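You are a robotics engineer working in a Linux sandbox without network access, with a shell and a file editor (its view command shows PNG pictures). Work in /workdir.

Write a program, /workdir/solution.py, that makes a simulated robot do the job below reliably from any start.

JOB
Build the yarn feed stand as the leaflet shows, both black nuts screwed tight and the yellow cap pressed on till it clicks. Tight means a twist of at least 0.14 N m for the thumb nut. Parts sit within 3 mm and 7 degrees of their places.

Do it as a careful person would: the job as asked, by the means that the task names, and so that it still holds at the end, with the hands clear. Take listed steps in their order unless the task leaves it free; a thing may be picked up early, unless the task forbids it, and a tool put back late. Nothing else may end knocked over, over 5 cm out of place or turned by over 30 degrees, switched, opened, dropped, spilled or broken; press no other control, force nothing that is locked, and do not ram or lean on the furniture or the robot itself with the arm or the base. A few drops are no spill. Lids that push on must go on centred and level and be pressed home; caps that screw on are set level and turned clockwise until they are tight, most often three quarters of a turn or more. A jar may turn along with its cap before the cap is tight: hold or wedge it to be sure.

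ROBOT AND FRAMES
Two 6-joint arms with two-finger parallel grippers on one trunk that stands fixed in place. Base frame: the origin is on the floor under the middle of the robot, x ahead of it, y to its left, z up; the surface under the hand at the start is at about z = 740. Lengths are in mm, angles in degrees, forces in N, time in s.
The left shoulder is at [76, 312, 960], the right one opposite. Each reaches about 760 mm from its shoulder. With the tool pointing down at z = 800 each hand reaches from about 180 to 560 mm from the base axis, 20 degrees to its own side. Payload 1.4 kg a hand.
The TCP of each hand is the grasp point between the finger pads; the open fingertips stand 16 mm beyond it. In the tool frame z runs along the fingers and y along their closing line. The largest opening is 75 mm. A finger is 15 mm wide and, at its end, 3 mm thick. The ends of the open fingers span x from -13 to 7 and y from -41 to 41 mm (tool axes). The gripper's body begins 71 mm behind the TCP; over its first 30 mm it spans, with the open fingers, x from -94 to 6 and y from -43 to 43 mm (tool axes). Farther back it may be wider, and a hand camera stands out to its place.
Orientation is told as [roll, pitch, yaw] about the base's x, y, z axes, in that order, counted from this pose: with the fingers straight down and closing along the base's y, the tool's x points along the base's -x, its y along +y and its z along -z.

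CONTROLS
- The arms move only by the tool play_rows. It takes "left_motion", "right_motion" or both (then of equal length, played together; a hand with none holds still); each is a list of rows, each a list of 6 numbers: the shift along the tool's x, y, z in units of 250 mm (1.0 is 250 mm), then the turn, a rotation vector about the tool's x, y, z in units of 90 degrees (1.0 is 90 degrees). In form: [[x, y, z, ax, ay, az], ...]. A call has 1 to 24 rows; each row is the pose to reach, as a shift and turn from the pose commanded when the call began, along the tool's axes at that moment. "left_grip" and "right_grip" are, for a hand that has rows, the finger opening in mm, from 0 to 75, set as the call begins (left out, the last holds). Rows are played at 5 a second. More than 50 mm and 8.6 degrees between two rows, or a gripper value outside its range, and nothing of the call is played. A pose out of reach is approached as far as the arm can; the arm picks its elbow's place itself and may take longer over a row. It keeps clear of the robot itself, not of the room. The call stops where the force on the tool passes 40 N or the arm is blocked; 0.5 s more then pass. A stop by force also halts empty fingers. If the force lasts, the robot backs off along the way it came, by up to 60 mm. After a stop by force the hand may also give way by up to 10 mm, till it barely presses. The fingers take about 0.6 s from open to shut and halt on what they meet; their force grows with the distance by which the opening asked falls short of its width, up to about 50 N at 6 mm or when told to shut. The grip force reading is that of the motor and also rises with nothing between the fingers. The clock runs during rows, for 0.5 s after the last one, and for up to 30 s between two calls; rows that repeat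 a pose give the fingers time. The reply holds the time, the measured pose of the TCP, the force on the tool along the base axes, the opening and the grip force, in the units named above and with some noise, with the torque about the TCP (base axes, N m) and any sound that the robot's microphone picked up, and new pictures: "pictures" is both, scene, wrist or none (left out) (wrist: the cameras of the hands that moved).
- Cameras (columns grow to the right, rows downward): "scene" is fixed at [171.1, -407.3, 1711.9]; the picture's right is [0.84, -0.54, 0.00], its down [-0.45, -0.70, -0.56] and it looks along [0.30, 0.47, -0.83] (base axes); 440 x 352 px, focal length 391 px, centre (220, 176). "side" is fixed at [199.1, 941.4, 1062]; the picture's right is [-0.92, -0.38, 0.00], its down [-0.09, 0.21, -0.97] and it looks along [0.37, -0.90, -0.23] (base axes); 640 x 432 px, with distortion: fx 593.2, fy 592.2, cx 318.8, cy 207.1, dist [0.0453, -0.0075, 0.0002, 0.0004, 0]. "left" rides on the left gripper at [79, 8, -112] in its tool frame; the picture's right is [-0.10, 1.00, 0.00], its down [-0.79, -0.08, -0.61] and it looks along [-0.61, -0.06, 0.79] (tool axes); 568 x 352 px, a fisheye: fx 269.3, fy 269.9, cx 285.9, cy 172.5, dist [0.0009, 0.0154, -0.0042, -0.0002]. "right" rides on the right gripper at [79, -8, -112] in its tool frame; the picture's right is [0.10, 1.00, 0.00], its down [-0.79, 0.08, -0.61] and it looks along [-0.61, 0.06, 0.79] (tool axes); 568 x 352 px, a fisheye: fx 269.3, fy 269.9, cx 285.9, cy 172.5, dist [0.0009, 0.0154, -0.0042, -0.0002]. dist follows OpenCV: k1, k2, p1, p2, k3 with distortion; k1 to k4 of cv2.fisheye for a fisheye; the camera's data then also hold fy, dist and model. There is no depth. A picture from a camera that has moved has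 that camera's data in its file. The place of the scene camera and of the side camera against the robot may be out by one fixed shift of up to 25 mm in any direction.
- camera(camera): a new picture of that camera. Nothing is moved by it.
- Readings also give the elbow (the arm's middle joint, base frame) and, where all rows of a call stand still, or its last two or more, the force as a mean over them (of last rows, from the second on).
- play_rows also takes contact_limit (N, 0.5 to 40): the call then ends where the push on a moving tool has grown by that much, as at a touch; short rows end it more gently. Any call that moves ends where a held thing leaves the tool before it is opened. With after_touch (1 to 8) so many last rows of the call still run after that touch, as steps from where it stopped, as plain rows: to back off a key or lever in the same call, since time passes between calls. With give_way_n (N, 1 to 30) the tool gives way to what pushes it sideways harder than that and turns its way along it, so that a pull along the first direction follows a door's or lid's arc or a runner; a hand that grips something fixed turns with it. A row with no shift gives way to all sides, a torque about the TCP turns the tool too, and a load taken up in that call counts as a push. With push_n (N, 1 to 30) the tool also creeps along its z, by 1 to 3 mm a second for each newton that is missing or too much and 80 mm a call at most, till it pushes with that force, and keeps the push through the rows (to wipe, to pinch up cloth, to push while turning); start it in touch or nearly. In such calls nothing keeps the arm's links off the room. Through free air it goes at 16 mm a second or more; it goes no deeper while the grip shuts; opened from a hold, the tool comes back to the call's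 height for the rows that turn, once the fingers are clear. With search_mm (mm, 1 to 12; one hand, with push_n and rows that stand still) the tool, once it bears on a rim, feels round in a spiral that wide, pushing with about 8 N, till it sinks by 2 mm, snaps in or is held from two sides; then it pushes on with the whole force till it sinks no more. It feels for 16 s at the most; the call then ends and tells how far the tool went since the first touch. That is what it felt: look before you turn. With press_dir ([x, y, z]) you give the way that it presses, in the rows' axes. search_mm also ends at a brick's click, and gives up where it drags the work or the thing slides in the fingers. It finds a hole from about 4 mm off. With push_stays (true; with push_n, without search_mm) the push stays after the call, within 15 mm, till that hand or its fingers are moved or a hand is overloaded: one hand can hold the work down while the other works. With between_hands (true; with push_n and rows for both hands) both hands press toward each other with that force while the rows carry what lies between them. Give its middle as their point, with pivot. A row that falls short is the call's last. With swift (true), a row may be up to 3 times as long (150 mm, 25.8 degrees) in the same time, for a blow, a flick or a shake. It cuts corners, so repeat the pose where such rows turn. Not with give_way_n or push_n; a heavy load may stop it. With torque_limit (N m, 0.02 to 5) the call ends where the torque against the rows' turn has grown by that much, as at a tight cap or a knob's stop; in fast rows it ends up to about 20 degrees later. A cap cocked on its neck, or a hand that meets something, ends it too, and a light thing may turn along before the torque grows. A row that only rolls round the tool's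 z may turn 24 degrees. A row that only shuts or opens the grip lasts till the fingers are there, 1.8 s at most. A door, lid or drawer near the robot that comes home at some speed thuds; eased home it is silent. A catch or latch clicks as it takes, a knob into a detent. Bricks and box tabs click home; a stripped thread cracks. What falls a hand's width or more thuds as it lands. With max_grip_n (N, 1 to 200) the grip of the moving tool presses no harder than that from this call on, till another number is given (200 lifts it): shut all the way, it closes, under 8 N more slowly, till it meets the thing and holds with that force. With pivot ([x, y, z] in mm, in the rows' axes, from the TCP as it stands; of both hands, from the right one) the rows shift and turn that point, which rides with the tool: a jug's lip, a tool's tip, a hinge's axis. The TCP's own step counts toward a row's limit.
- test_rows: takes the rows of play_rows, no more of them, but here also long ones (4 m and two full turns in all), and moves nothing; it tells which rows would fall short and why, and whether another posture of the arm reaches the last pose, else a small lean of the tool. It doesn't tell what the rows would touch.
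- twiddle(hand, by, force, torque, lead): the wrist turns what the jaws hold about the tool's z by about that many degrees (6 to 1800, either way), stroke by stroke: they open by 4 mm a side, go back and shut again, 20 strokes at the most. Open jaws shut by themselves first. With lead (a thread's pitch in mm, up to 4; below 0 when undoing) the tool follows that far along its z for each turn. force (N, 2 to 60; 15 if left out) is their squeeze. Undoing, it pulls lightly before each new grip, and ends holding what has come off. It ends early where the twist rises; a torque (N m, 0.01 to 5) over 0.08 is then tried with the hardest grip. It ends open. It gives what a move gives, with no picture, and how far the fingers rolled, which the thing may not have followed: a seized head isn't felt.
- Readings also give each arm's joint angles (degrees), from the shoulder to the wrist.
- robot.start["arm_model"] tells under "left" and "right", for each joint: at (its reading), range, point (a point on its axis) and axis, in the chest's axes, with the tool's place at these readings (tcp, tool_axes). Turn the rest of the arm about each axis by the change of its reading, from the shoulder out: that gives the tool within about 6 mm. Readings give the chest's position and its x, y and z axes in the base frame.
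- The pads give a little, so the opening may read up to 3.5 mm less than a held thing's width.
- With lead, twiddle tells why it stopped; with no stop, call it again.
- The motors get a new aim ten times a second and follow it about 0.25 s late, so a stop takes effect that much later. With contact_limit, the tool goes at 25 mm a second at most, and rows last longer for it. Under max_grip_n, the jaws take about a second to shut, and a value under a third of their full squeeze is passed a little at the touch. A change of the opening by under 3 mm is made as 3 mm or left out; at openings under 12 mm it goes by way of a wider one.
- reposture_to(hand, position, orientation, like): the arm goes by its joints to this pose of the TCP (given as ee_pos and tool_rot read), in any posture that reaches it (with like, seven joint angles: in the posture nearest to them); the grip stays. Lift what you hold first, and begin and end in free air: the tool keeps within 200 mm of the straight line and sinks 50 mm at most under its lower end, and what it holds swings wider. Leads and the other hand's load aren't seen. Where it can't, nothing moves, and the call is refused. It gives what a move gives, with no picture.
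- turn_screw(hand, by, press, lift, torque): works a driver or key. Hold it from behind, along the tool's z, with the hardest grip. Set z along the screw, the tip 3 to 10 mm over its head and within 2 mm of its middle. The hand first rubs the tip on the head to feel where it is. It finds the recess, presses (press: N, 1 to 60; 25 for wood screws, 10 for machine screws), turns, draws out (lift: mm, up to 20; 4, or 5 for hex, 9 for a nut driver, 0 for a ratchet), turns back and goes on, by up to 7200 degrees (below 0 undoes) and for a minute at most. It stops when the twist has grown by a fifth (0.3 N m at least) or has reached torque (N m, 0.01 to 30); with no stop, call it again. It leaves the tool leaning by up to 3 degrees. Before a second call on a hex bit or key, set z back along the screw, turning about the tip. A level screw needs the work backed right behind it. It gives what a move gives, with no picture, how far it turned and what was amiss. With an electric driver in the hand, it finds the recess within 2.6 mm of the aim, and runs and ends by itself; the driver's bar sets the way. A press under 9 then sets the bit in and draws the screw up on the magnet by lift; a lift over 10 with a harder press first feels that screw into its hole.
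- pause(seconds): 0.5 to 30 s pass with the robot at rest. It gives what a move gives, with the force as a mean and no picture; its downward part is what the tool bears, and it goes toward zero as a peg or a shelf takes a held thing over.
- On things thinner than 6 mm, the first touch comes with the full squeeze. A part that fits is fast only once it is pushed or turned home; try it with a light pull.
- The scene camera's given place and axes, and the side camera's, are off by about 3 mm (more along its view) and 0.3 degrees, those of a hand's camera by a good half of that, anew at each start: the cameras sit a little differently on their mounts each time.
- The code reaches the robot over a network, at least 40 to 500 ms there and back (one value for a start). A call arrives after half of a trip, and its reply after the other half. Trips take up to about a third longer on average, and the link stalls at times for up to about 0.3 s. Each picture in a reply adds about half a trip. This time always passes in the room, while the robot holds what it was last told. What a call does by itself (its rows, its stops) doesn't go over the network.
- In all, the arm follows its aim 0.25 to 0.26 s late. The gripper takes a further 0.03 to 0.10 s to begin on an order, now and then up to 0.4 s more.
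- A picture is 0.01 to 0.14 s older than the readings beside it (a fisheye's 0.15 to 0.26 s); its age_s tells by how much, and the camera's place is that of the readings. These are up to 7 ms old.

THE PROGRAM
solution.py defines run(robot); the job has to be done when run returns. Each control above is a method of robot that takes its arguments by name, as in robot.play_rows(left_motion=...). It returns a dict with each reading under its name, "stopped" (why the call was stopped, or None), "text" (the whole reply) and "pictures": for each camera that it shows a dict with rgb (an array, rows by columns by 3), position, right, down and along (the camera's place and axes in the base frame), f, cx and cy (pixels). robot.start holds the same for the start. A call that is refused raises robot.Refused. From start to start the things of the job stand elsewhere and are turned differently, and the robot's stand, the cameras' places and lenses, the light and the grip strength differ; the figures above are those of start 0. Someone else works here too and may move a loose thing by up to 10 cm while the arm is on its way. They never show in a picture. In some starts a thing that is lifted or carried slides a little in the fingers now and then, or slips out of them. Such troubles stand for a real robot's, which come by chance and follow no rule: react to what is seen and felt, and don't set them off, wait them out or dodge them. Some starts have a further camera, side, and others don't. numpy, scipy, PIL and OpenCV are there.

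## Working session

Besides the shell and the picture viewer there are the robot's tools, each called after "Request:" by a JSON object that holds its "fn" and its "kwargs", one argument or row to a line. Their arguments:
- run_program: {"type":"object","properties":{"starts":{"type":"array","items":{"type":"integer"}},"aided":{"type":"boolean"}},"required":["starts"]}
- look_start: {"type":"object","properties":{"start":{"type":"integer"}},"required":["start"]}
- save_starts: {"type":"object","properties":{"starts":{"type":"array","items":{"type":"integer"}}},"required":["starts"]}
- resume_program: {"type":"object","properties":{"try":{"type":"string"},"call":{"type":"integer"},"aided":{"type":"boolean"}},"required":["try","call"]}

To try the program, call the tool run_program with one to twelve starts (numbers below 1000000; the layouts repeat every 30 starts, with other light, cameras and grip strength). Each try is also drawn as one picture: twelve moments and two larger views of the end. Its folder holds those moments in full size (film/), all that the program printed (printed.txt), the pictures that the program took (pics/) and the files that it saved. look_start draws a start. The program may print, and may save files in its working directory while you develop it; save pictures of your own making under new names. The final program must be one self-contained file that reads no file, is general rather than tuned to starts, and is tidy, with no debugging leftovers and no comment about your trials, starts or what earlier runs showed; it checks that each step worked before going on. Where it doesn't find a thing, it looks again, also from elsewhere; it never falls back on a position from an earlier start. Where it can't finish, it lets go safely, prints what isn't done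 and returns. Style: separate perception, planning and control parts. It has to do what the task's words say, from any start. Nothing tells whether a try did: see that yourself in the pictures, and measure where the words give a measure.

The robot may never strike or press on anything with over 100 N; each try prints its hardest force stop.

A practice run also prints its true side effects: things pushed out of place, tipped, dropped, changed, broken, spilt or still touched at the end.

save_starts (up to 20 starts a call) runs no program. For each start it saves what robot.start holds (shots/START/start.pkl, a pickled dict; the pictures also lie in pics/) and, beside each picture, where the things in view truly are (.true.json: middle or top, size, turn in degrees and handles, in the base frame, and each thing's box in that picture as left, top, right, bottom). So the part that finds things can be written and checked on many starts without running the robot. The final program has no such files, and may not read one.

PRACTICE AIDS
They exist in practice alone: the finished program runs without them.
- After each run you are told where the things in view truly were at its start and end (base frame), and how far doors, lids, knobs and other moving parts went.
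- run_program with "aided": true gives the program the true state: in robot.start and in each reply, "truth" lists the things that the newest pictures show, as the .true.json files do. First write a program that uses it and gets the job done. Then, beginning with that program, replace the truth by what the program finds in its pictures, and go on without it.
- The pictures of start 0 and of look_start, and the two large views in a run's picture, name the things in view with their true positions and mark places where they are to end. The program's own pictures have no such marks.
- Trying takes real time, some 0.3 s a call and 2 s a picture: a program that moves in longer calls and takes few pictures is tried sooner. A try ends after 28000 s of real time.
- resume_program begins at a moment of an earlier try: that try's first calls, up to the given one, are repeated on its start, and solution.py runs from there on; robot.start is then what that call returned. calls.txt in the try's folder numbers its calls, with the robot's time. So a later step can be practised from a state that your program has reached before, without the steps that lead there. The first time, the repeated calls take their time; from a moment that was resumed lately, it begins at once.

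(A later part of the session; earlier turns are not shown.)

Request:
{"fn": "run_program", "kwargs": {
  "starts": [30,31,32,33,34,35,36,37,38,39,40,41],
  "aided": true
}}

```text
start 30: the program ran to its end; ended at 1957 s after 1052 calls; force stops 0; side effects: fs bar is still touched; picture: runs/018_start30/film.png
truly, at the start (base frame, mm): feed stand base middle [494.0, 27.0, 779.0], turned -89.0 degrees; tension disc middle [480.0, 360.0, 752.0], turned -96.0 degrees; wax ring middle [469.0, 250.0, 754.0], turned -96.0 degrees; brass weight middle [486.0, 414.0, 753.0], turned -96.0 degrees; cone seat middle [590.0, 250.0, 745.0], turned -100.0 degrees; yarn cone middle [734.0, -234.0, 785.0], turned -63.0 degrees; tension disc middle [488.0, -258.0, 752.0], turned -90.0 degrees; wax ring middle [488.0, -148.0, 754.0], turned -90.0 degrees; brass weight middle [488.0, -313.0, 753.0], turned -90.0 degrees; cone seat middle [606.0, -158.0, 745.0], turned -90.0 degrees; yarn cone middle [650.0, 165.0, 785.0], turned -128.0 degrees; square mast middle [735.0, -97.0, 837.0], turned -106.0 degrees; guide bar middle [593.0, 416.0, 747.0], turned -96.0 degrees; thumb nut middle [475.0, 305.0, 754.0], turned -96.0 degrees; thumb nut middle [488.0, -203.0, 754.0], turned -90.0 degrees; mast cap middle [431.0, -228.0, 748.0], turned -71.0 degrees
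truly, at the end (base frame, mm): feed stand base middle [494.0, 27.0, 779.0], turned -89.0 degrees; tension disc middle [479.0, 359.0, 752.0], turned -97.0 degrees; wax ring middle [467.0, 249.0, 754.0], turned -97.0 degrees; brass weight middle [486.0, 413.0, 753.0], turned -97.0 degrees; cone seat middle [590.0, 250.0, 745.0], turned -100.0 degrees; yarn cone middle [734.0, -234.0, 785.0], turned -63.0 degrees; tension disc middle [487.0, -258.0, 752.0], turned -89.0 degrees; wax ring middle [486.0, -148.0, 754.0], turned -89.0 degrees; brass weight middle [488.0, -313.0, 753.0], turned -89.0 degrees; cone seat middle [606.0, -158.0, 745.0], turned -90.0 degrees; yarn cone middle [674.0, 240.0, 785.0], turned -126.0 degrees; square mast middle [529.0, 27.0, 846.0], turned -89.0 degrees; guide bar middle [366.0, 181.0, 953.0], turned 141.0 degrees; thumb nut middle [453.0, 71.0, 808.0], turned -116.0 degrees; thumb nut middle [455.0, -19.0, 808.0], turned -46.0 degrees; mast cap middle [431.0, -228.0, 748.0], turned -71.0 degrees
[153] thumb nut the nut does not get tight
[279] thumb nut the nut does not get tight
[630] thumb nut the nut does not get tight
[790] thumb nut the nut does not get tight
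[995] mast the mast is not where it was
[1046] guide bar no clear route for the right arm
[1049] guide bar no clear route for the right arm
[1052] guide bar no clear route for the right arm

start 31: the program ran to its end; ended at 909 s after 374 calls; force stops 0; side effects: fs bar is still touched; picture: runs/018_start31/film.png
truly, at the start (base frame, mm): feed stand base middle [491.0, 25.0, 779.0], turned -92.0 degrees; tension disc middle [358.0, 319.0, 752.0], turned -79.0 degrees; wax ring middle [379.0, 211.0, 754.0], turned -79.0 degrees; brass weight middle [348.0, 373.0, 753.0], turned -79.0 degrees; cone seat middle [493.0, 231.0, 745.0], turned -91.0 degrees; yarn cone middle [620.0, -274.0, 785.0], turned -99.0 degrees; tension disc middle [408.0, -264.0, 752.0], turned -62.0 degrees; wax ring middle [357.0, -167.0, 754.0], turned -62.0 degrees; brass weight middle [434.0, -313.0, 753.0], turned -62.0 degrees; cone seat middle [613.0, -163.0, 745.0], turned -92.0 degrees; yarn cone middle [637.0, 242.0, 785.0], turned -100.0 degrees; square mast middle [712.0, -121.0, 837.0], turned -114.0 degrees; guide bar middle [574.0, 415.0, 747.0], turned -118.0 degrees; thumb nut middle [368.0, 265.0, 754.0], turned -79.0 degrees; thumb nut middle [383.0, -216.0, 754.0], turned -62.0 degrees; mast cap middle [530.0, -228.0, 748.0], turned -91.0 degrees
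truly, at the end (base frame, mm): feed stand base middle [491.0, 25.0, 779.0], turned -92.0 degrees; tension disc middle [358.0, 320.0, 752.0], turned -79.0 degrees; wax ring middle [379.0, 212.0, 754.0], turned -79.0 degrees; brass weight middle [348.0, 374.0, 753.0], turned -79.0 degrees; cone seat middle [493.0, 231.0, 745.0], turned -91.0 degrees; yarn cone middle [620.0, -274.0, 785.0], turned -99.0 degrees; tension disc middle [408.0, -264.0, 752.0], turned -62.0 degrees; wax ring middle [356.0, -167.0, 754.0], turned -62.0 degrees; brass weight middle [434.0, -312.0, 753.0], turned -62.0 degrees; cone seat middle [613.0, -163.0, 745.0], turned -92.0 degrees; yarn cone middle [637.0, 242.0, 785.0], turned -100.0 degrees; square mast middle [526.0, 24.0, 846.0], turned -92.0 degrees; guide bar middle [300.0, 166.0, 953.0], turned 139.0 degrees; thumb nut middle [452.0, 71.0, 808.0], turned -71.0 degrees; thumb nut middle [449.0, -19.0, 808.0], turned -22.0 degrees; mast cap middle [530.0, -228.0, 748.0], turned -91.0 degrees
[318] mast the mast is not where it was
[368] guide bar no clear route for the right arm
[371] guide bar no clear route for the right arm
[374] guide bar no clear route for the right arm

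start 32: the program ran to its end; ended at 1165 s after 487 calls; force stops 0; side effects: fs bar is still touched; picture: runs/018_start32/film.png
truly, at the start (base frame, mm): feed stand base middle [505.0, 30.0, 779.0], turned -90.0 degrees; tension disc middle [461.0, 350.0, 752.0], turned -78.0 degrees; wax ring middle [485.0, 242.0, 754.0], turned -78.0 degrees; brass weight middle [450.0, 403.0, 753.0], turned -78.0 degrees; cone seat middle [639.0, 147.0, 745.0], turned -75.0 degrees; yarn cone middle [746.0, -201.0, 785.0], turned -116.0 degrees; tension disc middle [369.0, -198.0, 752.0], turned -95.0 degrees; wax ring middle [378.0, -89.0, 754.0], turned -95.0 degrees; brass weight middle [365.0, -253.0, 753.0], turned -95.0 degrees; cone seat middle [492.0, -188.0, 745.0], turned -80.0 degrees; yarn cone middle [643.0, 270.0, 785.0], turned -89.0 degrees; square mast middle [643.0, -187.0, 837.0], turned -101.0 degrees; guide bar middle [558.0, 423.0, 747.0], turned -94.0 degrees; thumb nut middle [473.0, 296.0, 754.0], turned -78.0 degrees; thumb nut middle [374.0, -144.0, 754.0], turned -95.0 degrees; mast cap middle [596.0, -298.0, 748.0], turned -60.0 degrees
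truly, at the end (base frame, mm): feed stand base middle [505.0, 30.0, 779.0], turned -90.0 degrees; tension disc middle [461.0, 350.0, 752.0], turned -78.0 degrees; wax ring middle [484.0, 243.0, 754.0], turned -78.0 degrees; brass weight middle [450.0, 404.0, 753.0], turned -78.0 degrees; cone seat middle [639.0, 147.0, 745.0], turned -75.0 degrees; yarn cone middle [746.0, -201.0, 785.0], turned -116.0 degrees; tension disc middle [369.0, -198.0, 752.0], turned -94.0 degrees; wax ring middle [378.0, -88.0, 754.0], turned -95.0 degrees; brass weight middle [365.0, -253.0, 753.0], turned -94.0 degrees; cone seat middle [492.0, -188.0, 745.0], turned -80.0 degrees; yarn cone middle [643.0, 270.0, 785.0], turned -89.0 degrees; square mast middle [540.0, 30.0, 846.0], turned -91.0 degrees; guide bar middle [385.0, 208.0, 902.0], turned 123.0 degrees; thumb nut middle [465.0, 75.0, 808.0], turned -85.0 degrees; thumb nut middle [465.0, -15.0, 808.0], turned -72.0 degrees; mast cap middle [596.0, -298.0, 748.0], turned -60.0 degrees
[439] mast the mast is not where it was
[481] guide bar no clear route for the right arm
[484] guide bar no clear route for the right arm
[487] guide bar no clear route for the right arm

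start 33: the program ran to its end; ended at 1127 s after 399 calls; force stops 0; side effects: none; picture: runs/018_start33/film.png
truly, at the start (base frame, mm): feed stand base middle [515.0, 32.0, 779.0], turned -93.0 degrees; tension disc middle [352.0, 301.0, 752.0], turned -114.0 degrees; wax ring middle [308.0, 200.0, 754.0], turned -114.0 degrees; brass weight middle [374.0, 352.0, 753.0], turned -114.0 degrees; cone seat middle [488.0, 266.0, 745.0], turned -65.0 degrees; yarn cone middle [556.0, -343.0, 785.0], turned -125.0 degrees; tension disc middle [371.0, -209.0, 752.0], turned -90.0 degrees; wax ring middle [372.0, -99.0, 754.0], turned -90.0 degrees; brass weight middle [371.0, -264.0, 753.0], turned -90.0 degrees; cone seat middle [512.0, -198.0, 745.0], turned -74.0 degrees; yarn cone middle [645.0, 280.0, 785.0], turned -72.0 degrees; square mast middle [694.0, -180.0, 837.0], turned -104.0 degrees; guide bar middle [513.0, 423.0, 747.0], turned -101.0 degrees; thumb nut middle [330.0, 251.0, 754.0], turned -114.0 degrees; thumb nut middle [372.0, -154.0, 754.0], turned -90.0 degrees; mast cap middle [573.0, -274.0, 748.0], turned -76.0 degrees
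truly, at the end (base frame, mm): feed stand base middle [515.0, 32.0, 779.0], turned -93.0 degrees; tension disc middle [351.0, 301.0, 752.0], turned -114.0 degrees; wax ring middle [306.0, 200.0, 754.0], turned -114.0 degrees; brass weight middle [373.0, 351.0, 753.0], turned -114.0 degrees; cone seat middle [488.0, 266.0, 745.0], turned -65.0 degrees; yarn cone middle [556.0, -343.0, 785.0], turned -125.0 degrees; tension disc middle [382.0, -202.0, 752.0], turned -92.0 degrees; wax ring middle [386.0, -92.0, 754.0], turned -92.0 degrees; brass weight middle [379.0, -257.0, 753.0], turned -92.0 degrees; cone seat middle [512.0, -198.0, 745.0], turned -74.0 degrees; yarn cone middle [645.0, 280.0, 785.0], turned -72.0 degrees; square mast middle [694.0, -180.0, 837.0], turned -104.0 degrees; guide bar middle [513.0, 423.0, 747.0], turned -101.0 degrees; thumb nut middle [477.0, 78.0, 808.0], turned -107.0 degrees; thumb nut middle [376.0, -152.0, 758.0], turned -87.0 degrees; mast cap middle [573.0, -274.0, 748.0], turned -76.0 degrees
[192] thumb nut the nut is no longer on the post
[333] thumb nut the thumb nut does not go on
[399] thumb nut no thumb nut is to be seen

start 34: the program ran to its end; ended at 1120 s after 556 calls; force stops 1, the hardest at 61 N; side effects: fs bar is still touched; picture: runs/018_start34/film.png
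truly, at the start (base frame, mm): feed stand base middle [499.0, 24.0, 779.0], turned -88.0 degrees; tension disc middle [372.0, 319.0, 752.0], turned -62.0 degrees; wax ring middle [423.0, 222.0, 754.0], turned -62.0 degrees; brass weight middle [346.0, 368.0, 753.0], turned -62.0 degrees; cone seat middle [515.0, 226.0, 745.0], turned -75.0 degrees; yarn cone middle [669.0, -241.0, 785.0], turned -95.0 degrees; tension disc middle [380.0, -273.0, 752.0], turned -88.0 degrees; wax ring middle [375.0, -163.0, 754.0], turned -88.0 degrees; brass weight middle [382.0, -328.0, 753.0], turned -88.0 degrees; cone seat middle [507.0, -185.0, 745.0], turned -89.0 degrees; yarn cone middle [643.0, 162.0, 785.0], turned -123.0 degrees; square mast middle [688.0, -140.0, 837.0], turned -61.0 degrees; guide bar middle [545.0, 419.0, 747.0], turned -103.0 degrees; thumb nut middle [397.0, 270.0, 754.0], turned -62.0 degrees; thumb nut middle [377.0, -218.0, 754.0], turned -88.0 degrees; mast cap middle [474.0, -297.0, 748.0], turned -128.0 degrees
truly, at the end (base frame, mm): feed stand base middle [499.0, 24.0, 779.0], turned -88.0 degrees; tension disc middle [372.0, 319.0, 752.0], turned -63.0 degrees; wax ring middle [422.0, 221.0, 754.0], turned -63.0 degrees; brass weight middle [347.0, 368.0, 753.0], turned -63.0 degrees; cone seat middle [515.0, 226.0, 745.0], turned -75.0 degrees; yarn cone middle [669.0, -241.0, 785.0], turned -95.0 degrees; tension disc middle [381.0, -273.0, 752.0], turned -88.0 degrees; wax ring middle [376.0, -163.0, 754.0], turned -88.0 degrees; brass weight middle [383.0, -328.0, 753.0], turned -88.0 degrees; cone seat middle [507.0, -185.0, 745.0], turned -89.0 degrees; yarn cone middle [643.0, 162.0, 785.0], turned -123.0 degrees; square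 mast middle [534.0, 25.0, 846.0], turned -88.0 degrees; guide bar middle [430.0, 171.0, 953.0], turned 138.0 degrees; thumb nut middle [457.0, 67.0, 808.0], turned -69.0 degrees; thumb nut middle [461.0, -23.0, 808.0], turned -45.0 degrees; mast cap middle [474.0, -297.0, 748.0], turned -128.0 degrees
[192] thumb nut the left arm was stopped: stopped in row 1 (left hand): the 
[197] thumb nut the left arm was stopped: stopped in row 4 (left hand): the 
[381] thumb nut the nut does not get tight
[493] mast the mast is not where it was
[504] mast the mast is not where it was
[550] guide bar no clear route for the right arm
[553] guide bar no clear route for the right arm
[556] guide bar no clear route for the right arm

start 35: the program ran to its end; ended at 1030 s after 385 calls; force stops 0; side effects: fs bar is still touched; picture: runs/018_start35/film.png
truly, at the start (base frame, mm): feed stand base middle [505.0, 30.0, 779.0], turned -90.0 degrees; tension disc middle [431.0, 339.0, 752.0], turned -125.0 degrees; wax ring middle [368.0, 248.0, 754.0], turned -125.0 degrees; brass weight middle [462.0, 384.0, 753.0], turned -125.0 degrees; cone seat middle [631.0, 170.0, 745.0], turned -97.0 degrees; yarn cone middle [661.0, -297.0, 785.0], turned -85.0 degrees; tension disc middle [453.0, -256.0, 752.0], turned -61.0 degrees; wax ring middle [400.0, -160.0, 754.0], turned -61.0 degrees; brass weight middle [480.0, -304.0, 753.0], turned -61.0 degrees; cone seat middle [589.0, -185.0, 745.0], turned -107.0 degrees; yarn cone middle [644.0, 262.0, 785.0], turned -98.0 degrees; square mast middle [689.0, -181.0, 837.0], turned -70.0 degrees; guide bar middle [556.0, 377.0, 747.0], turned -77.0 degrees; thumb nut middle [399.0, 293.0, 754.0], turned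 -125.0 degrees; thumb nut middle [427.0, -208.0, 754.0], turned -61.0 degrees; mast cap middle [550.0, -266.0, 748.0], turned -126.0 degrees
truly, at the end (base frame, mm): feed stand base middle [505.0, 30.0, 779.0], turned -90.0 degrees; tension disc middle [429.0, 338.0, 752.0], turned -125.0 degrees; wax ring middle [366.0, 248.0, 754.0], turned -125.0 degrees; brass weight middle [461.0, 383.0, 753.0], turned -125.0 degrees; cone seat middle [631.0, 170.0, 745.0], turned -97.0 degrees; yarn cone middle [661.0, -297.0, 785.0], turned -85.0 degrees; tension disc middle [453.0, -255.0, 752.0], turned -60.0 degrees; wax ring middle [399.0, -160.0, 754.0], turned -60.0 degrees; brass weight middle [480.0, -303.0, 753.0], turned -60.0 degrees; cone seat middle [589.0, -185.0, 745.0], turned -107.0 degrees; yarn cone middle [644.0, 262.0, 785.0], turned -98.0 degrees; square mast middle [540.0, 30.0, 846.0], turned -90.0 degrees; guide bar middle [303.0, 186.0, 950.0], turned -40.0 degrees; thumb nut middle [465.0, 75.0, 808.0], turned -142.0 degrees; thumb nut middle [465.0, -15.0, 808.0], turned -19.0 degrees; mast cap middle [550.0, -266.0, 748.0], turned -126.0 degrees
[350] guide bar the guide bar is not where it was
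[367] guide bar the hands cannot pass on the guide bar with this grip
[385] guide bar no clear route for the right arm

start 36: the program ran to its end; ended at 703 s after 300 calls; force stops 0; side effects: none; picture: runs/018_start36/film.png
truly, at the start (base frame, mm): feed stand base middle [524.0, 36.0, 779.0], turned -88.0 degrees; tension disc middle [366.0, 278.0, 752.0], turned -76.0 degrees; wax ring middle [393.0, 172.0, 754.0], turned -76.0 degrees; brass weight middle [353.0, 332.0, 753.0], turned -76.0 degrees; cone seat middle [559.0, 217.0, 745.0], turned -96.0 degrees; yarn cone middle [757.0, -216.0, 785.0], turned -108.0 degrees; tension disc middle [378.0, -288.0, 752.0], turned -99.0 degrees; wax ring middle [396.0, -179.0, 754.0], turned -99.0 degrees; brass weight middle [369.0, -342.0, 753.0], turned -99.0 degrees; cone seat middle [562.0, -199.0, 745.0], turned -85.0 degrees; yarn cone middle [643.0, 241.0, 785.0], turned -92.0 degrees; square mast middle [711.0, -98.0, 837.0], turned -88.0 degrees; guide bar middle [497.0, 385.0, 747.0], turned -106.0 degrees; thumb nut middle [380.0, 225.0, 754.0], turned -76.0 degrees; thumb nut middle [387.0, -234.0, 754.0], turned -99.0 degrees; mast cap middle [517.0, -286.0, 748.0], turned -69.0 degrees
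truly, at the end (base frame, mm): feed stand base middle [524.0, 36.0, 779.0], turned -88.0 degrees; tension disc middle [366.0, 277.0, 752.0], turned -77.0 degrees; wax ring middle [391.0, 170.0, 754.0], turned -77.0 degrees; brass weight middle [353.0, 331.0, 753.0], turned -77.0 degrees; cone seat middle [559.0, 217.0, 745.0], turned -96.0 degrees; yarn cone middle [757.0, -216.0, 785.0], turned -108.0 degrees; tension disc middle [379.0, -290.0, 752.0], turned -99.0 degrees; wax ring middle [396.0, -181.0, 754.0], turned -99.0 degrees; brass weight middle [370.0, -344.0, 753.0], turned -99.0 degrees; cone seat middle [562.0, -199.0, 745.0], turned -85.0 degrees; yarn cone middle [643.0, 241.0, 785.0], turned -92.0 degrees; square mast middle [711.0, -98.0, 837.0], turned -88.0 degrees; guide bar middle [497.0, 385.0, 747.0], turned -106.0 degrees; thumb nut middle [482.0, 80.0, 808.0], turned -60.0 degrees; thumb nut middle [486.0, -10.0, 814.0], turned -151.0 degrees; mast cap middle [517.0, -286.0, 748.0], turned -69.0 degrees
[246] thumb nut the nut is no longer on the post
[249] thumb nut the right arm was stopped: stopped in row 14 (right hand): t
[300] thumb nut no thumb nut is to be seen

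start 37: the program ran to its end; ended at 861 s after 384 calls; force stops 0; side effects: fs bar is still touched; picture: runs/018_start37/film.png
truly, at the start (base frame, mm): feed stand base middle [492.0, 30.0, 779.0], turned -92.0 degrees; tension disc middle [427.0, 343.0, 752.0], turned -63.0 degrees; wax ring middle [478.0, 245.0, 754.0], turned -63.0 degrees; brass weight middle [402.0, 392.0, 753.0], turned -63.0 degrees; cone seat middle [560.0, 215.0, 745.0], turned -90.0 degrees; yarn cone middle [638.0, -323.0, 785.0], turned -89.0 degrees; tension disc middle [442.0, -305.0, 752.0], turned -79.0 degrees; wax ring middle [420.0, -197.0, 754.0], turned -79.0 degrees; brass weight middle [453.0, -359.0, 753.0], turned -79.0 degrees; cone seat middle [540.0, -200.0, 745.0], turned -97.0 degrees; yarn cone middle [636.0, 170.0, 785.0], turned -92.0 degrees; square mast middle [675.0, -147.0, 837.0], turned -69.0 degrees; guide bar middle [604.0, 401.0, 747.0], turned -102.0 degrees; thumb nut middle [453.0, 294.0, 754.0], turned -63.0 degrees; thumb nut middle [431.0, -251.0, 754.0], turned -79.0 degrees; mast cap middle [532.0, -261.0, 748.0], turned -109.0 degrees
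truly, at the end (base frame, mm): feed stand base middle [492.0, 30.0, 779.0], turned -92.0 degrees; tension disc middle [427.0, 344.0, 752.0], turned -63.0 degrees; wax ring middle [477.0, 246.0, 754.0], turned -63.0 degrees; brass weight middle [401.0, 393.0, 753.0], turned -63.0 degrees; cone seat middle [560.0, 215.0, 745.0], turned -90.0 degrees; yarn cone middle [638.0, -323.0, 785.0], turned -89.0 degrees; tension disc middle [441.0, -306.0, 752.0], turned -78.0 degrees; wax ring middle [419.0, -198.0, 754.0], turned -78.0 degrees; brass weight middle [452.0, -359.0, 753.0], turned -78.0 degrees; cone seat middle [540.0, -200.0, 745.0], turned -97.0 degrees; yarn cone middle [636.0, 170.0, 785.0], turned -92.0 degrees; square mast middle [527.0, 29.0, 846.0], turned -92.0 degrees; guide bar middle [362.0, 184.0, 951.0], turned 120.0 degrees; thumb nut middle [454.0, 77.0, 808.0], turned -67.0 degrees; thumb nut middle [451.0, -13.0, 808.0], turned -27.0 degrees; mast cap middle [532.0, -261.0, 748.0], turned -109.0 degrees
[362] guide bar the hands cannot pass on the guide bar with this grip
[381] guide bar no clear route for the right arm
[384] guide bar no clear route for the right arm

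start 38: the program ran to its end; ended at 1461 s after 695 calls; force stops 0; side effects: fs bar is still touched; picture: runs/018_start38/film.png
truly, at the start (base frame, mm): feed stand base middle [496.0, 31.0, 779.0], turned -91.0 degrees; tension disc middle [420.0, 312.0, 752.0], turned -121.0 degrees; wax ring middle [364.0, 218.0, 754.0], turned -121.0 degrees; brass weight middle [449.0, 360.0, 753.0], turned -121.0 degrees; cone seat middle [555.0, 212.0, 745.0], turned -110.0 degrees; yarn cone middle [702.0, -240.0, 785.0], turned -119.0 degrees; tension disc middle [360.0, -222.0, 752.0], turned -87.0 degrees; wax ring middle [355.0, -113.0, 754.0], turned -87.0 degrees; brass weight middle [363.0, -277.0, 753.0], turned -87.0 degrees; cone seat middle [450.0, -194.0, 745.0], turned -110.0 degrees; yarn cone middle [633.0, 204.0, 785.0], turned -91.0 degrees; square mast middle [734.0, -106.0, 837.0], turned -125.0 degrees; guide bar middle [607.0, 385.0, 747.0], turned -101.0 degrees; thumb nut middle [392.0, 265.0, 754.0], turned -121.0 degrees; thumb nut middle [357.0, -168.0, 754.0], turned -87.0 degrees; mast cap middle [491.0, -297.0, 748.0], turned -53.0 degrees
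truly, at the end (base frame, mm): feed stand base middle [496.0, 31.0, 779.0], turned -91.0 degrees; tension disc middle [421.0, 313.0, 752.0], turned -121.0 degrees; wax ring middle [364.0, 219.0, 754.0], turned -121.0 degrees; brass weight middle [449.0, 360.0, 753.0], turned -121.0 degrees; cone seat middle [555.0, 212.0, 745.0], turned -110.0 degrees; yarn cone middle [702.0, -240.0, 785.0], turned -119.0 degrees; tension disc middle [360.0, -222.0, 752.0], turned -87.0 degrees; wax ring middle [354.0, -112.0, 754.0], turned -87.0 degrees; brass weight middle [363.0, -277.0, 753.0], turned -87.0 degrees; cone seat middle [450.0, -194.0, 745.0], turned -110.0 degrees; yarn cone middle [633.0, 204.0, 785.0], turned -91.0 degrees; square mast middle [531.0, 30.0, 846.0], turned 179.0 degrees; guide bar middle [353.0, 185.0, 950.0], turned 141.0 degrees; thumb nut middle [456.0, 76.0, 808.0], turned -124.0 degrees; thumb nut middle [455.0, -14.0, 808.0], turned -10.0 degrees; mast cap middle [491.0, -297.0, 748.0], turned -53.0 degrees
[274] thumb nut the nut does not get tight
[547] thumb nut the nut does not get tight
[629] mast the mast is not where it was
[673] guide bar the hands cannot pass on the guide bar with this grip
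[692] guide bar no clear route for the right arm
[695] guide bar no clear route for the right arm

start 39: the program ran to its end; ended at 899 s after 399 calls; force stops 0; side effects: fs mast is still touched; picture: runs/018_start39/film.png
truly, at the start (base frame, mm): feed stand base middle [491.0, 85.0, 779.0], turned -87.0 degrees; tension disc middle [352.0, 370.0, 752.0], turned -89.0 degrees; wax ring middle [353.0, 260.0, 754.0], turned -89.0 degrees; brass weight middle [351.0, 425.0, 753.0], turned -89.0 degrees; cone seat middle [635.0, 188.0, 745.0], turned -79.0 degrees; yarn cone middle [700.0, -220.0, 785.0], turned -61.0 degrees; tension disc middle [395.0, -228.0, 752.0], turned -90.0 degrees; wax ring middle [395.0, -118.0, 754.0], turned -90.0 degrees; brass weight middle [395.0, -283.0, 753.0], turned -90.0 degrees; cone seat middle [613.0, -118.0, 745.0], turned -65.0 degrees; yarn cone middle [611.0, 350.0, 785.0], turned -114.0 degrees; square mast middle [713.0, -51.0, 837.0], turned -59.0 degrees; guide bar middle [471.0, 426.0, 747.0], turned -110.0 degrees; thumb nut middle [352.0, 315.0, 754.0], turned -89.0 degrees; thumb nut middle [395.0, -173.0, 754.0], turned -90.0 degrees; mast cap middle [546.0, -261.0, 748.0], turned -103.0 degrees
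truly, at the end (base frame, mm): feed stand base middle [490.0, 85.0, 779.0], turned -87.0 degrees; tension disc middle [352.0, 371.0, 752.0], turned -89.0 degrees; wax ring middle [353.0, 261.0, 754.0], turned -89.0 degrees; brass weight middle [351.0, 426.0, 753.0], turned -89.0 degrees; cone seat middle [635.0, 188.0, 745.0], turned -79.0 degrees; yarn cone middle [700.0, -220.0, 785.0], turned -61.0 degrees; tension disc middle [395.0, -228.0, 752.0], turned -90.0 degrees; wax ring middle [395.0, -118.0, 754.0], turned -90.0 degrees; brass weight middle [395.0, -283.0, 753.0], turned -90.0 degrees; cone seat middle [613.0, -118.0, 745.0], turned -65.0 degrees; yarn cone middle [611.0, 350.0, 785.0], turned -114.0 degrees; square mast middle [701.0, -54.0, 875.0], turned -60.0 degrees; guide bar middle [471.0, 426.0, 747.0], turned -110.0 degrees; thumb nut middle [448.0, 128.0, 808.0], turned -82.0 degrees; thumb nut middle [453.0, 38.0, 808.0], turned -40.0 degrees; mast cap middle [546.0, -261.0, 748.0], turned -103.0 degrees
[375] mast the mast is not where it was
[395] mast the right arm was stopped: stopped in row 4 (right hand): th
ine 1406, in steer
    self.follow([np.where(goal > joints, aims.max(0), aims.min(0))], pace=10)
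    ~~~~~~~~~~~^^^^^^^^^^^^^^^^^^^^^^^^^^^^^^^^^^^^^^^^^^^^^^^^^^^^^^^^^^^^^^
  File "solution.py", line 1336, in follow
    self.check(self.play(path + path[-1:] * rest, **options))
    ~~~~~~~~~~^^^^^^^^^^^^^^^^^^^^^^^^^^^^^^^^^^^^^^^^^^^^^^^
  File "solution.py", line 1331, in check
    raise Trouble(f"the {self.side} arm was stopped: {reply['stopped']}")
<run_path>.Trouble: the right arm was stopped: stopped in row 5 (right hand): the arm was blocked; the commanded pose is now the measured one

start 40: the program ran to its end; ended at 793 s after 378 calls; force stops 0; side effects: none; picture: runs/018_start40/film.png
truly, at the start (base frame, mm): feed stand base middle [517.0, 32.0, 779.0], turned -94.0 degrees; tension disc middle [409.0, 342.0, 752.0], turned -56.0 degrees; wax ring middle [470.0, 251.0, 754.0], turned -56.0 degrees; brass weight middle [379.0, 388.0, 753.0], turned -56.0 degrees; cone seat middle [584.0, 211.0, 745.0], turned -96.0 degrees; yarn cone middle [627.0, -288.0, 785.0], turned -84.0 degrees; tension disc middle [448.0, -265.0, 752.0], turned -85.0 degrees; wax ring middle [438.0, -155.0, 754.0], turned -85.0 degrees; brass weight middle [453.0, -319.0, 753.0], turned -85.0 degrees; cone seat middle [650.0, -132.0, 745.0], turned -75.0 degrees; yarn cone middle [670.0, 259.0, 785.0], turned -88.0 degrees; square mast middle [751.0, -63.0, 837.0], turned -71.0 degrees; guide bar middle [603.0, 406.0, 747.0], turned -71.0 degrees; thumb nut middle [439.0, 296.0, 754.0], turned -56.0 degrees; thumb nut middle [443.0, -210.0, 754.0], turned -85.0 degrees; mast cap middle [546.0, -235.0, 748.0], turned -119.0 degrees
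truly, at the end (base frame, mm): feed stand base middle [516.0, 32.0, 779.0], turned -94.0 degrees; tension disc middle [409.0, 343.0, 752.0], turned -56.0 degrees; wax ring middle [470.0, 253.0, 754.0], turned -56.0 degrees; brass weight middle [378.0, 389.0, 753.0], turned -56.0 degrees; cone seat middle [584.0, 211.0, 745.0], turned -96.0 degrees; yarn cone middle [627.0, -288.0, 785.0], turned -84.0 degrees; tension disc middle [447.0, -265.0, 752.0], turned -84.0 degrees; wax ring middle [436.0, -155.0, 754.0], turned -84.0 degrees; brass weight middle [452.0, -319.0, 753.0], turned -84.0 degrees; cone seat middle [650.0, -132.0, 745.0], turned -75.0 degrees; yarn cone middle [670.0, 259.0, 785.0], turned -88.0 degrees; square mast middle [751.0, -63.0, 837.0], turned -71.0 degrees; guide bar middle [603.0, 406.0, 747.0], turned -71.0 degrees; thumb nut middle [480.0, 79.0, 808.0], turned -65.0 degrees; thumb nut middle [473.0, -11.0, 812.0], turned 145.0 degrees; mast cap middle [546.0, -235.0, 748.0], turned -119.0 degrees
[159] thumb nut the nut does not get tight
[374] thumb nut the nut is no longer on the post
ath + path[-1:] * rest, **options)
           ~~~~~~~~~^^^^^^^^^^^^^^^^^^^^^^^^^^^^^^^^^^^^
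  File "solution.py", line 1309, in play
    reply = self.rig.robot.play_rows(**options)
  File "solution.py", line 1953, in f
    r=getattr(s.r,name)(**k); s.n=getattr(s.r,'at',None) if REPLAY else s.n+1; s.log.append((name,k,r)); s.t=r.get('time_s',s.t)
           ~~~~~~~~~~~~^^
Refused: row 6 steps farther than a row can; nothing moved

start 41: the program ran to its end; ended at 1679 s after 821 calls; force stops 0; side effects: none; picture: runs/018_start41/film.png
truly, at the start (base frame, mm): feed stand base middle [501.0, 22.0, 779.0], turned -90.0 degrees; tension disc middle [444.0, 309.0, 752.0], turned -97.0 degrees; wax ring middle [430.0, 200.0, 754.0], turned -97.0 degrees; brass weight middle [451.0, 363.0, 753.0], turned -97.0 degrees; cone seat middle [554.0, 204.0, 745.0], turned -80.0 degrees; yarn cone middle [696.0, -178.0, 785.0], turned -122.0 degrees; tension disc middle [367.0, -254.0, 752.0], turned -94.0 degrees; wax ring middle [374.0, -144.0, 754.0], turned -94.0 degrees; brass weight middle [363.0, -309.0, 753.0], turned -94.0 degrees; cone seat middle [602.0, -179.0, 745.0], turned -98.0 degrees; yarn cone middle [637.0, 261.0, 785.0], turned -105.0 degrees; square mast middle [707.0, -50.0, 837.0], turned -102.0 degrees; guide bar middle [590.0, 410.0, 747.0], turned -116.0 degrees; thumb nut middle [437.0, 254.0, 754.0], turned -97.0 degrees; thumb nut middle [370.0, -199.0, 754.0], turned -94.0 degrees; mast cap middle [442.0, -191.0, 748.0], turned -66.0 degrees
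truly, at the end (base frame, mm): feed stand base middle [501.0, 22.0, 779.0], turned -90.0 degrees; tension disc middle [443.0, 309.0, 752.0], turned -98.0 degrees; wax ring middle [429.0, 200.0, 754.0], turned -98.0 degrees; brass weight middle [451.0, 364.0, 753.0], turned -98.0 degrees; cone seat middle [554.0, 204.0, 745.0], turned -80.0 degrees; yarn cone middle [696.0, -178.0, 785.0], turned -122.0 degrees; tension disc middle [367.0, -254.0, 752.0], turned -94.0 degrees; wax ring middle [375.0, -144.0, 754.0], turned -94.0 degrees; brass weight middle [363.0, -309.0, 753.0], turned -94.0 degrees; cone seat middle [602.0, -179.0, 745.0], turned -98.0 degrees; yarn cone middle [637.0, 261.0, 785.0], turned -105.0 degrees; square mast middle [536.0, 23.0, 845.0], turned -90.0 degrees; guide bar middle [536.0, 23.0, 921.0], turned 89.0 degrees; thumb nut middle [461.0, 67.0, 808.0], turned -100.0 degrees; thumb nut middle [461.0, -23.0, 808.0], turned -55.0 degrees; mast cap middle [536.0, 23.0, 936.0], turned -47.0 degrees
[344] thumb nut the nut does not get tight
[702] mast the mast is not where it was
[734] guide bar the guide bar is not where it was
```

```bash
cd /workdir; ls -ld --time-style=full-iso runs/018* | cut -c30-
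```

```text
 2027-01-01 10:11:21.735856116 +0000 runs/018_start30
 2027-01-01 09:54:36.415825033 +0000 runs/018_start31
 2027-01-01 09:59:40.967834449 +0000 runs/018_start32
 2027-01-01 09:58:08.091831577 +0000 runs/018_start33
 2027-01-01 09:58:26.643832151 +0000 runs/018_start34
 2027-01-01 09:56:30.831828570 +0000 runs/018_start35
 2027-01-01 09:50:37.055817632 +0000 runs/018_start36
 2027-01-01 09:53:33.759823095 +0000 runs/018_start37
 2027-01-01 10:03:54.843842299 +0000 runs/018_start38
 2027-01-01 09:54:39.155825117 +0000 runs/018_start39
 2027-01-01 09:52:17.807820747 +0000 runs/018_start40
 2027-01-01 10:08:34.147850934 +0000 runs/018_start41
```

```bash
cd /workdir; cut -c1-130 runs/018_start31/notes.txt | sed -n '1,62p'; grep -h "tighten" runs/018*/notes.txt | cut -c1-100 | awk 'NR%6==0' | head -30
```

```text
[10 24] checkpoint thumb nut left
[10 24] search ['block'] [500. -80. 740.]
[12 28] plan left thumb nut 0.21 20
[17 41] take thumb nut [2.93 0.09 3.56]
[19 46] take thumb nut [ 0.78 -1.25  1.7 ]
[22 52]   shut True 24.8 [ 7.84  1.93 16.11]
[26 62] held thumb nut True [ 9.27  0.34 15.25] 24.8 1.59
[28 68] held thumb nut True [ 9.46  0.35 15.1 ] 24.8 0.33
[29 72]    land [-0.21 -2.79] -0.1 -0.1 [-3.2  2.3  2.2]
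[31 79] shifted left thumb nut [-1.5  0.6  1.7  0.8  2.2 -0.1] 0.64 12 -> 0.82 1
[31 79] shifted right strip [-0.   0.3 -0.5 -0.  -0.   0.1] 0.88 47 -> 0.90 4
[31 79]    rub [-0.31 -0.35] 2.5 2.4 [-3.55  1.84  1.43]
[35 90] stroke 25 200
[36 95]   back [-0.61  2.23  0.72]
[37 96]   nut at 67.99 0.0
[39 103] STOPPED stopped in row 14 (left hand): the torque grew by the amount asked; th
[39 103]   turned -0.09 [-1.33 -0.03 -2.99]
[42 110]   back [-2.83  1.14  0.73]
[44 113] STOPPED stopped in row 4 (left hand): the torque grew by the amount asked; the
[44 113]   turned -0.03 [-1.11  2.16 -0.3 ]
[47 117]   back [-1.51  1.69 -0.2 ]
[48 118] shifted left thumb nut [ 1.9 -0.9  1.8 -0.1 -2.3 -0. ] 0.61 4 -> 0.76 5
[48 118]   nut at 67.69 0.0
[50 125] STOPPED stopped in row 16 (left hand): the torque grew by the amount asked; th
[50 125]   turned -0.07 [ 0.31  0.36 -1.19]
[53 132]   back [-2.95  1.89  2.19]
[54 135]   back [ 1.18 -1.61 -0.47]
[56 140] STOPPED stopped in row 7 (left hand): the torque grew by the amount asked; the
[56 140]   turned -0.06 [ 1.17  0.75 -0.32]
[59 144]   back [-1.72  2.57  0.01]
[60 146]   nut at 66.7 0.0
[62 150] STOPPED stopped in row 7 (left hand): the torque grew by the amount asked; the
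[62 150]   turned -0.06 [1.21 0.68 0.11]
[65 155]   back [-1.17  3.58 -0.92]
[66 158]   back [ 2.75  0.91 -2.  ]
[67 162]   back [ 0.84  0.03 -1.43]
[69 169]   turned 0.08 [0.39 0.12 1.07]
[72 176]   back [-0.15  2.99  0.37]
[73 177] shifted left thumb nut [ 2.3 -0.9  1.9 -0.2 -2.6 -0. ] 0.61 3 -> 0.82 5
[73 177]   nut at 66.41 0.0
[75 182] STOPPED stopped in row 6 (left hand): the torque grew by the amount asked; the
[75 182]   turned -0.03 [ 0.6   1.1  -1.59]
[78 186]   back [-0.81  3.08 -0.67]
[79 190]   back [ 1.73 -0.43 -2.91]
[80 194]   back [ 1.12  0.33 -2.03]
[82 200] STOPPED stopped in row 21 (left hand): the torque grew by the amount asked; th
[82 200]   turned -0.06 [-0.12  1.11  0.97]
[85 208]   back [-2.01  2.62  1.08]
[86 211]   back [ 1.13  1.06 -0.6 ]
[87 212]   nut at 65.45 0.0
[89 216] STOPPED stopped in row 5 (left hand): the torque grew by the amount asked; the
[89 216]   turned -0.02 [0.73 0.22 0.61]
[92 221]   back [ 0.04  2.62 -0.29]
[94 225] STOPPED stopped in row 8 (left hand): the torque grew by the amount asked; the
[94 225]   turned -0.04 [ 1.53 -0.16  0.41]
[97 230]   back [-3.95  1.54  1.38]
[98 234]   back [-0.81 -0.03  0.32]
[99 235] shifted left thumb nut [ 2.3 -1.   2.6 -0.4 -2.1 -0. ] 0.58 5 -> 0.78 5
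[99 235]   nut at 65.86 0.0
[101 242]   turned 0.07 [-0.49 -0.01 -1.52]
[104 250]   back [-1.25  1.92  0.26]
[106 258]   turned 0.03 [ 0.86 -0.41  0.63]
[461 835]   tighten [0.05 0.09 0.1  0.16 0.15 0.12 0.12 0.11 0.09 0.09]
[880 1605]   tighten [0.06 0.08 0.07 0.06 0.05 0.11 0.06 0.1  0.1  0.06]
[155 380]   tighten [0.05 0.07 0.1  0.05 0.08 0.08 0.03 0.04 0.04 0.05]
[292 751]   tighten [0.09 0.06 0.07 0.05 0.02 0.04 0.06 0.02 0.06 0.  ]
[433 1036]   tighten [0.34 0.4 ]
[183 400]   tighten [0.01 0.13 0.14 0.17 0.21 0.18 0.2  0.17 0.2  0.19]
[486 973]   tighten [0.24 0.27 0.24 0.3  0.28 0.28 0.26 0.22 0.27 0.28]
[318 860]   tighten [0.29 0.3 ]
[257 609]   tighten [ 0.01  0.06  0.07  0.05  0.04  0.08 -0.01  0.03  0.06  0.05]
[336 756]   tighten [0.09 0.09 0.06 0.07 0.07 0.07 0.06 0.08 0.04 0.07]
[486 1034]   tighten [0.06 0.04 0.06 0.07 0.07 0.07 0.04 0.1  0.07 0.05]
[610 1258]   tighten [ 0.   -0.04 -0.01  0.02  0.    0.    0.    0.03  0.01  0.01]
[314 707]   tighten [0.04 0.07 0.05 0.02 0.03 0.08 0.01 0.08 0.07 0.06]
[161 380]   tighten [-0.02  0.    0.02  0.01  0.    0.04 -0.05  0.02  0.03  0.02]
[456 941]   tighten [0.08 0.07 0.03 0.05 0.06 0.08 0.07 0.04 0.09 0.04]
[596 1193]   tighten [0.07 0.06 0.08 0.09 0.05 0.08 0.06 0.08 0.07 0.07]
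```

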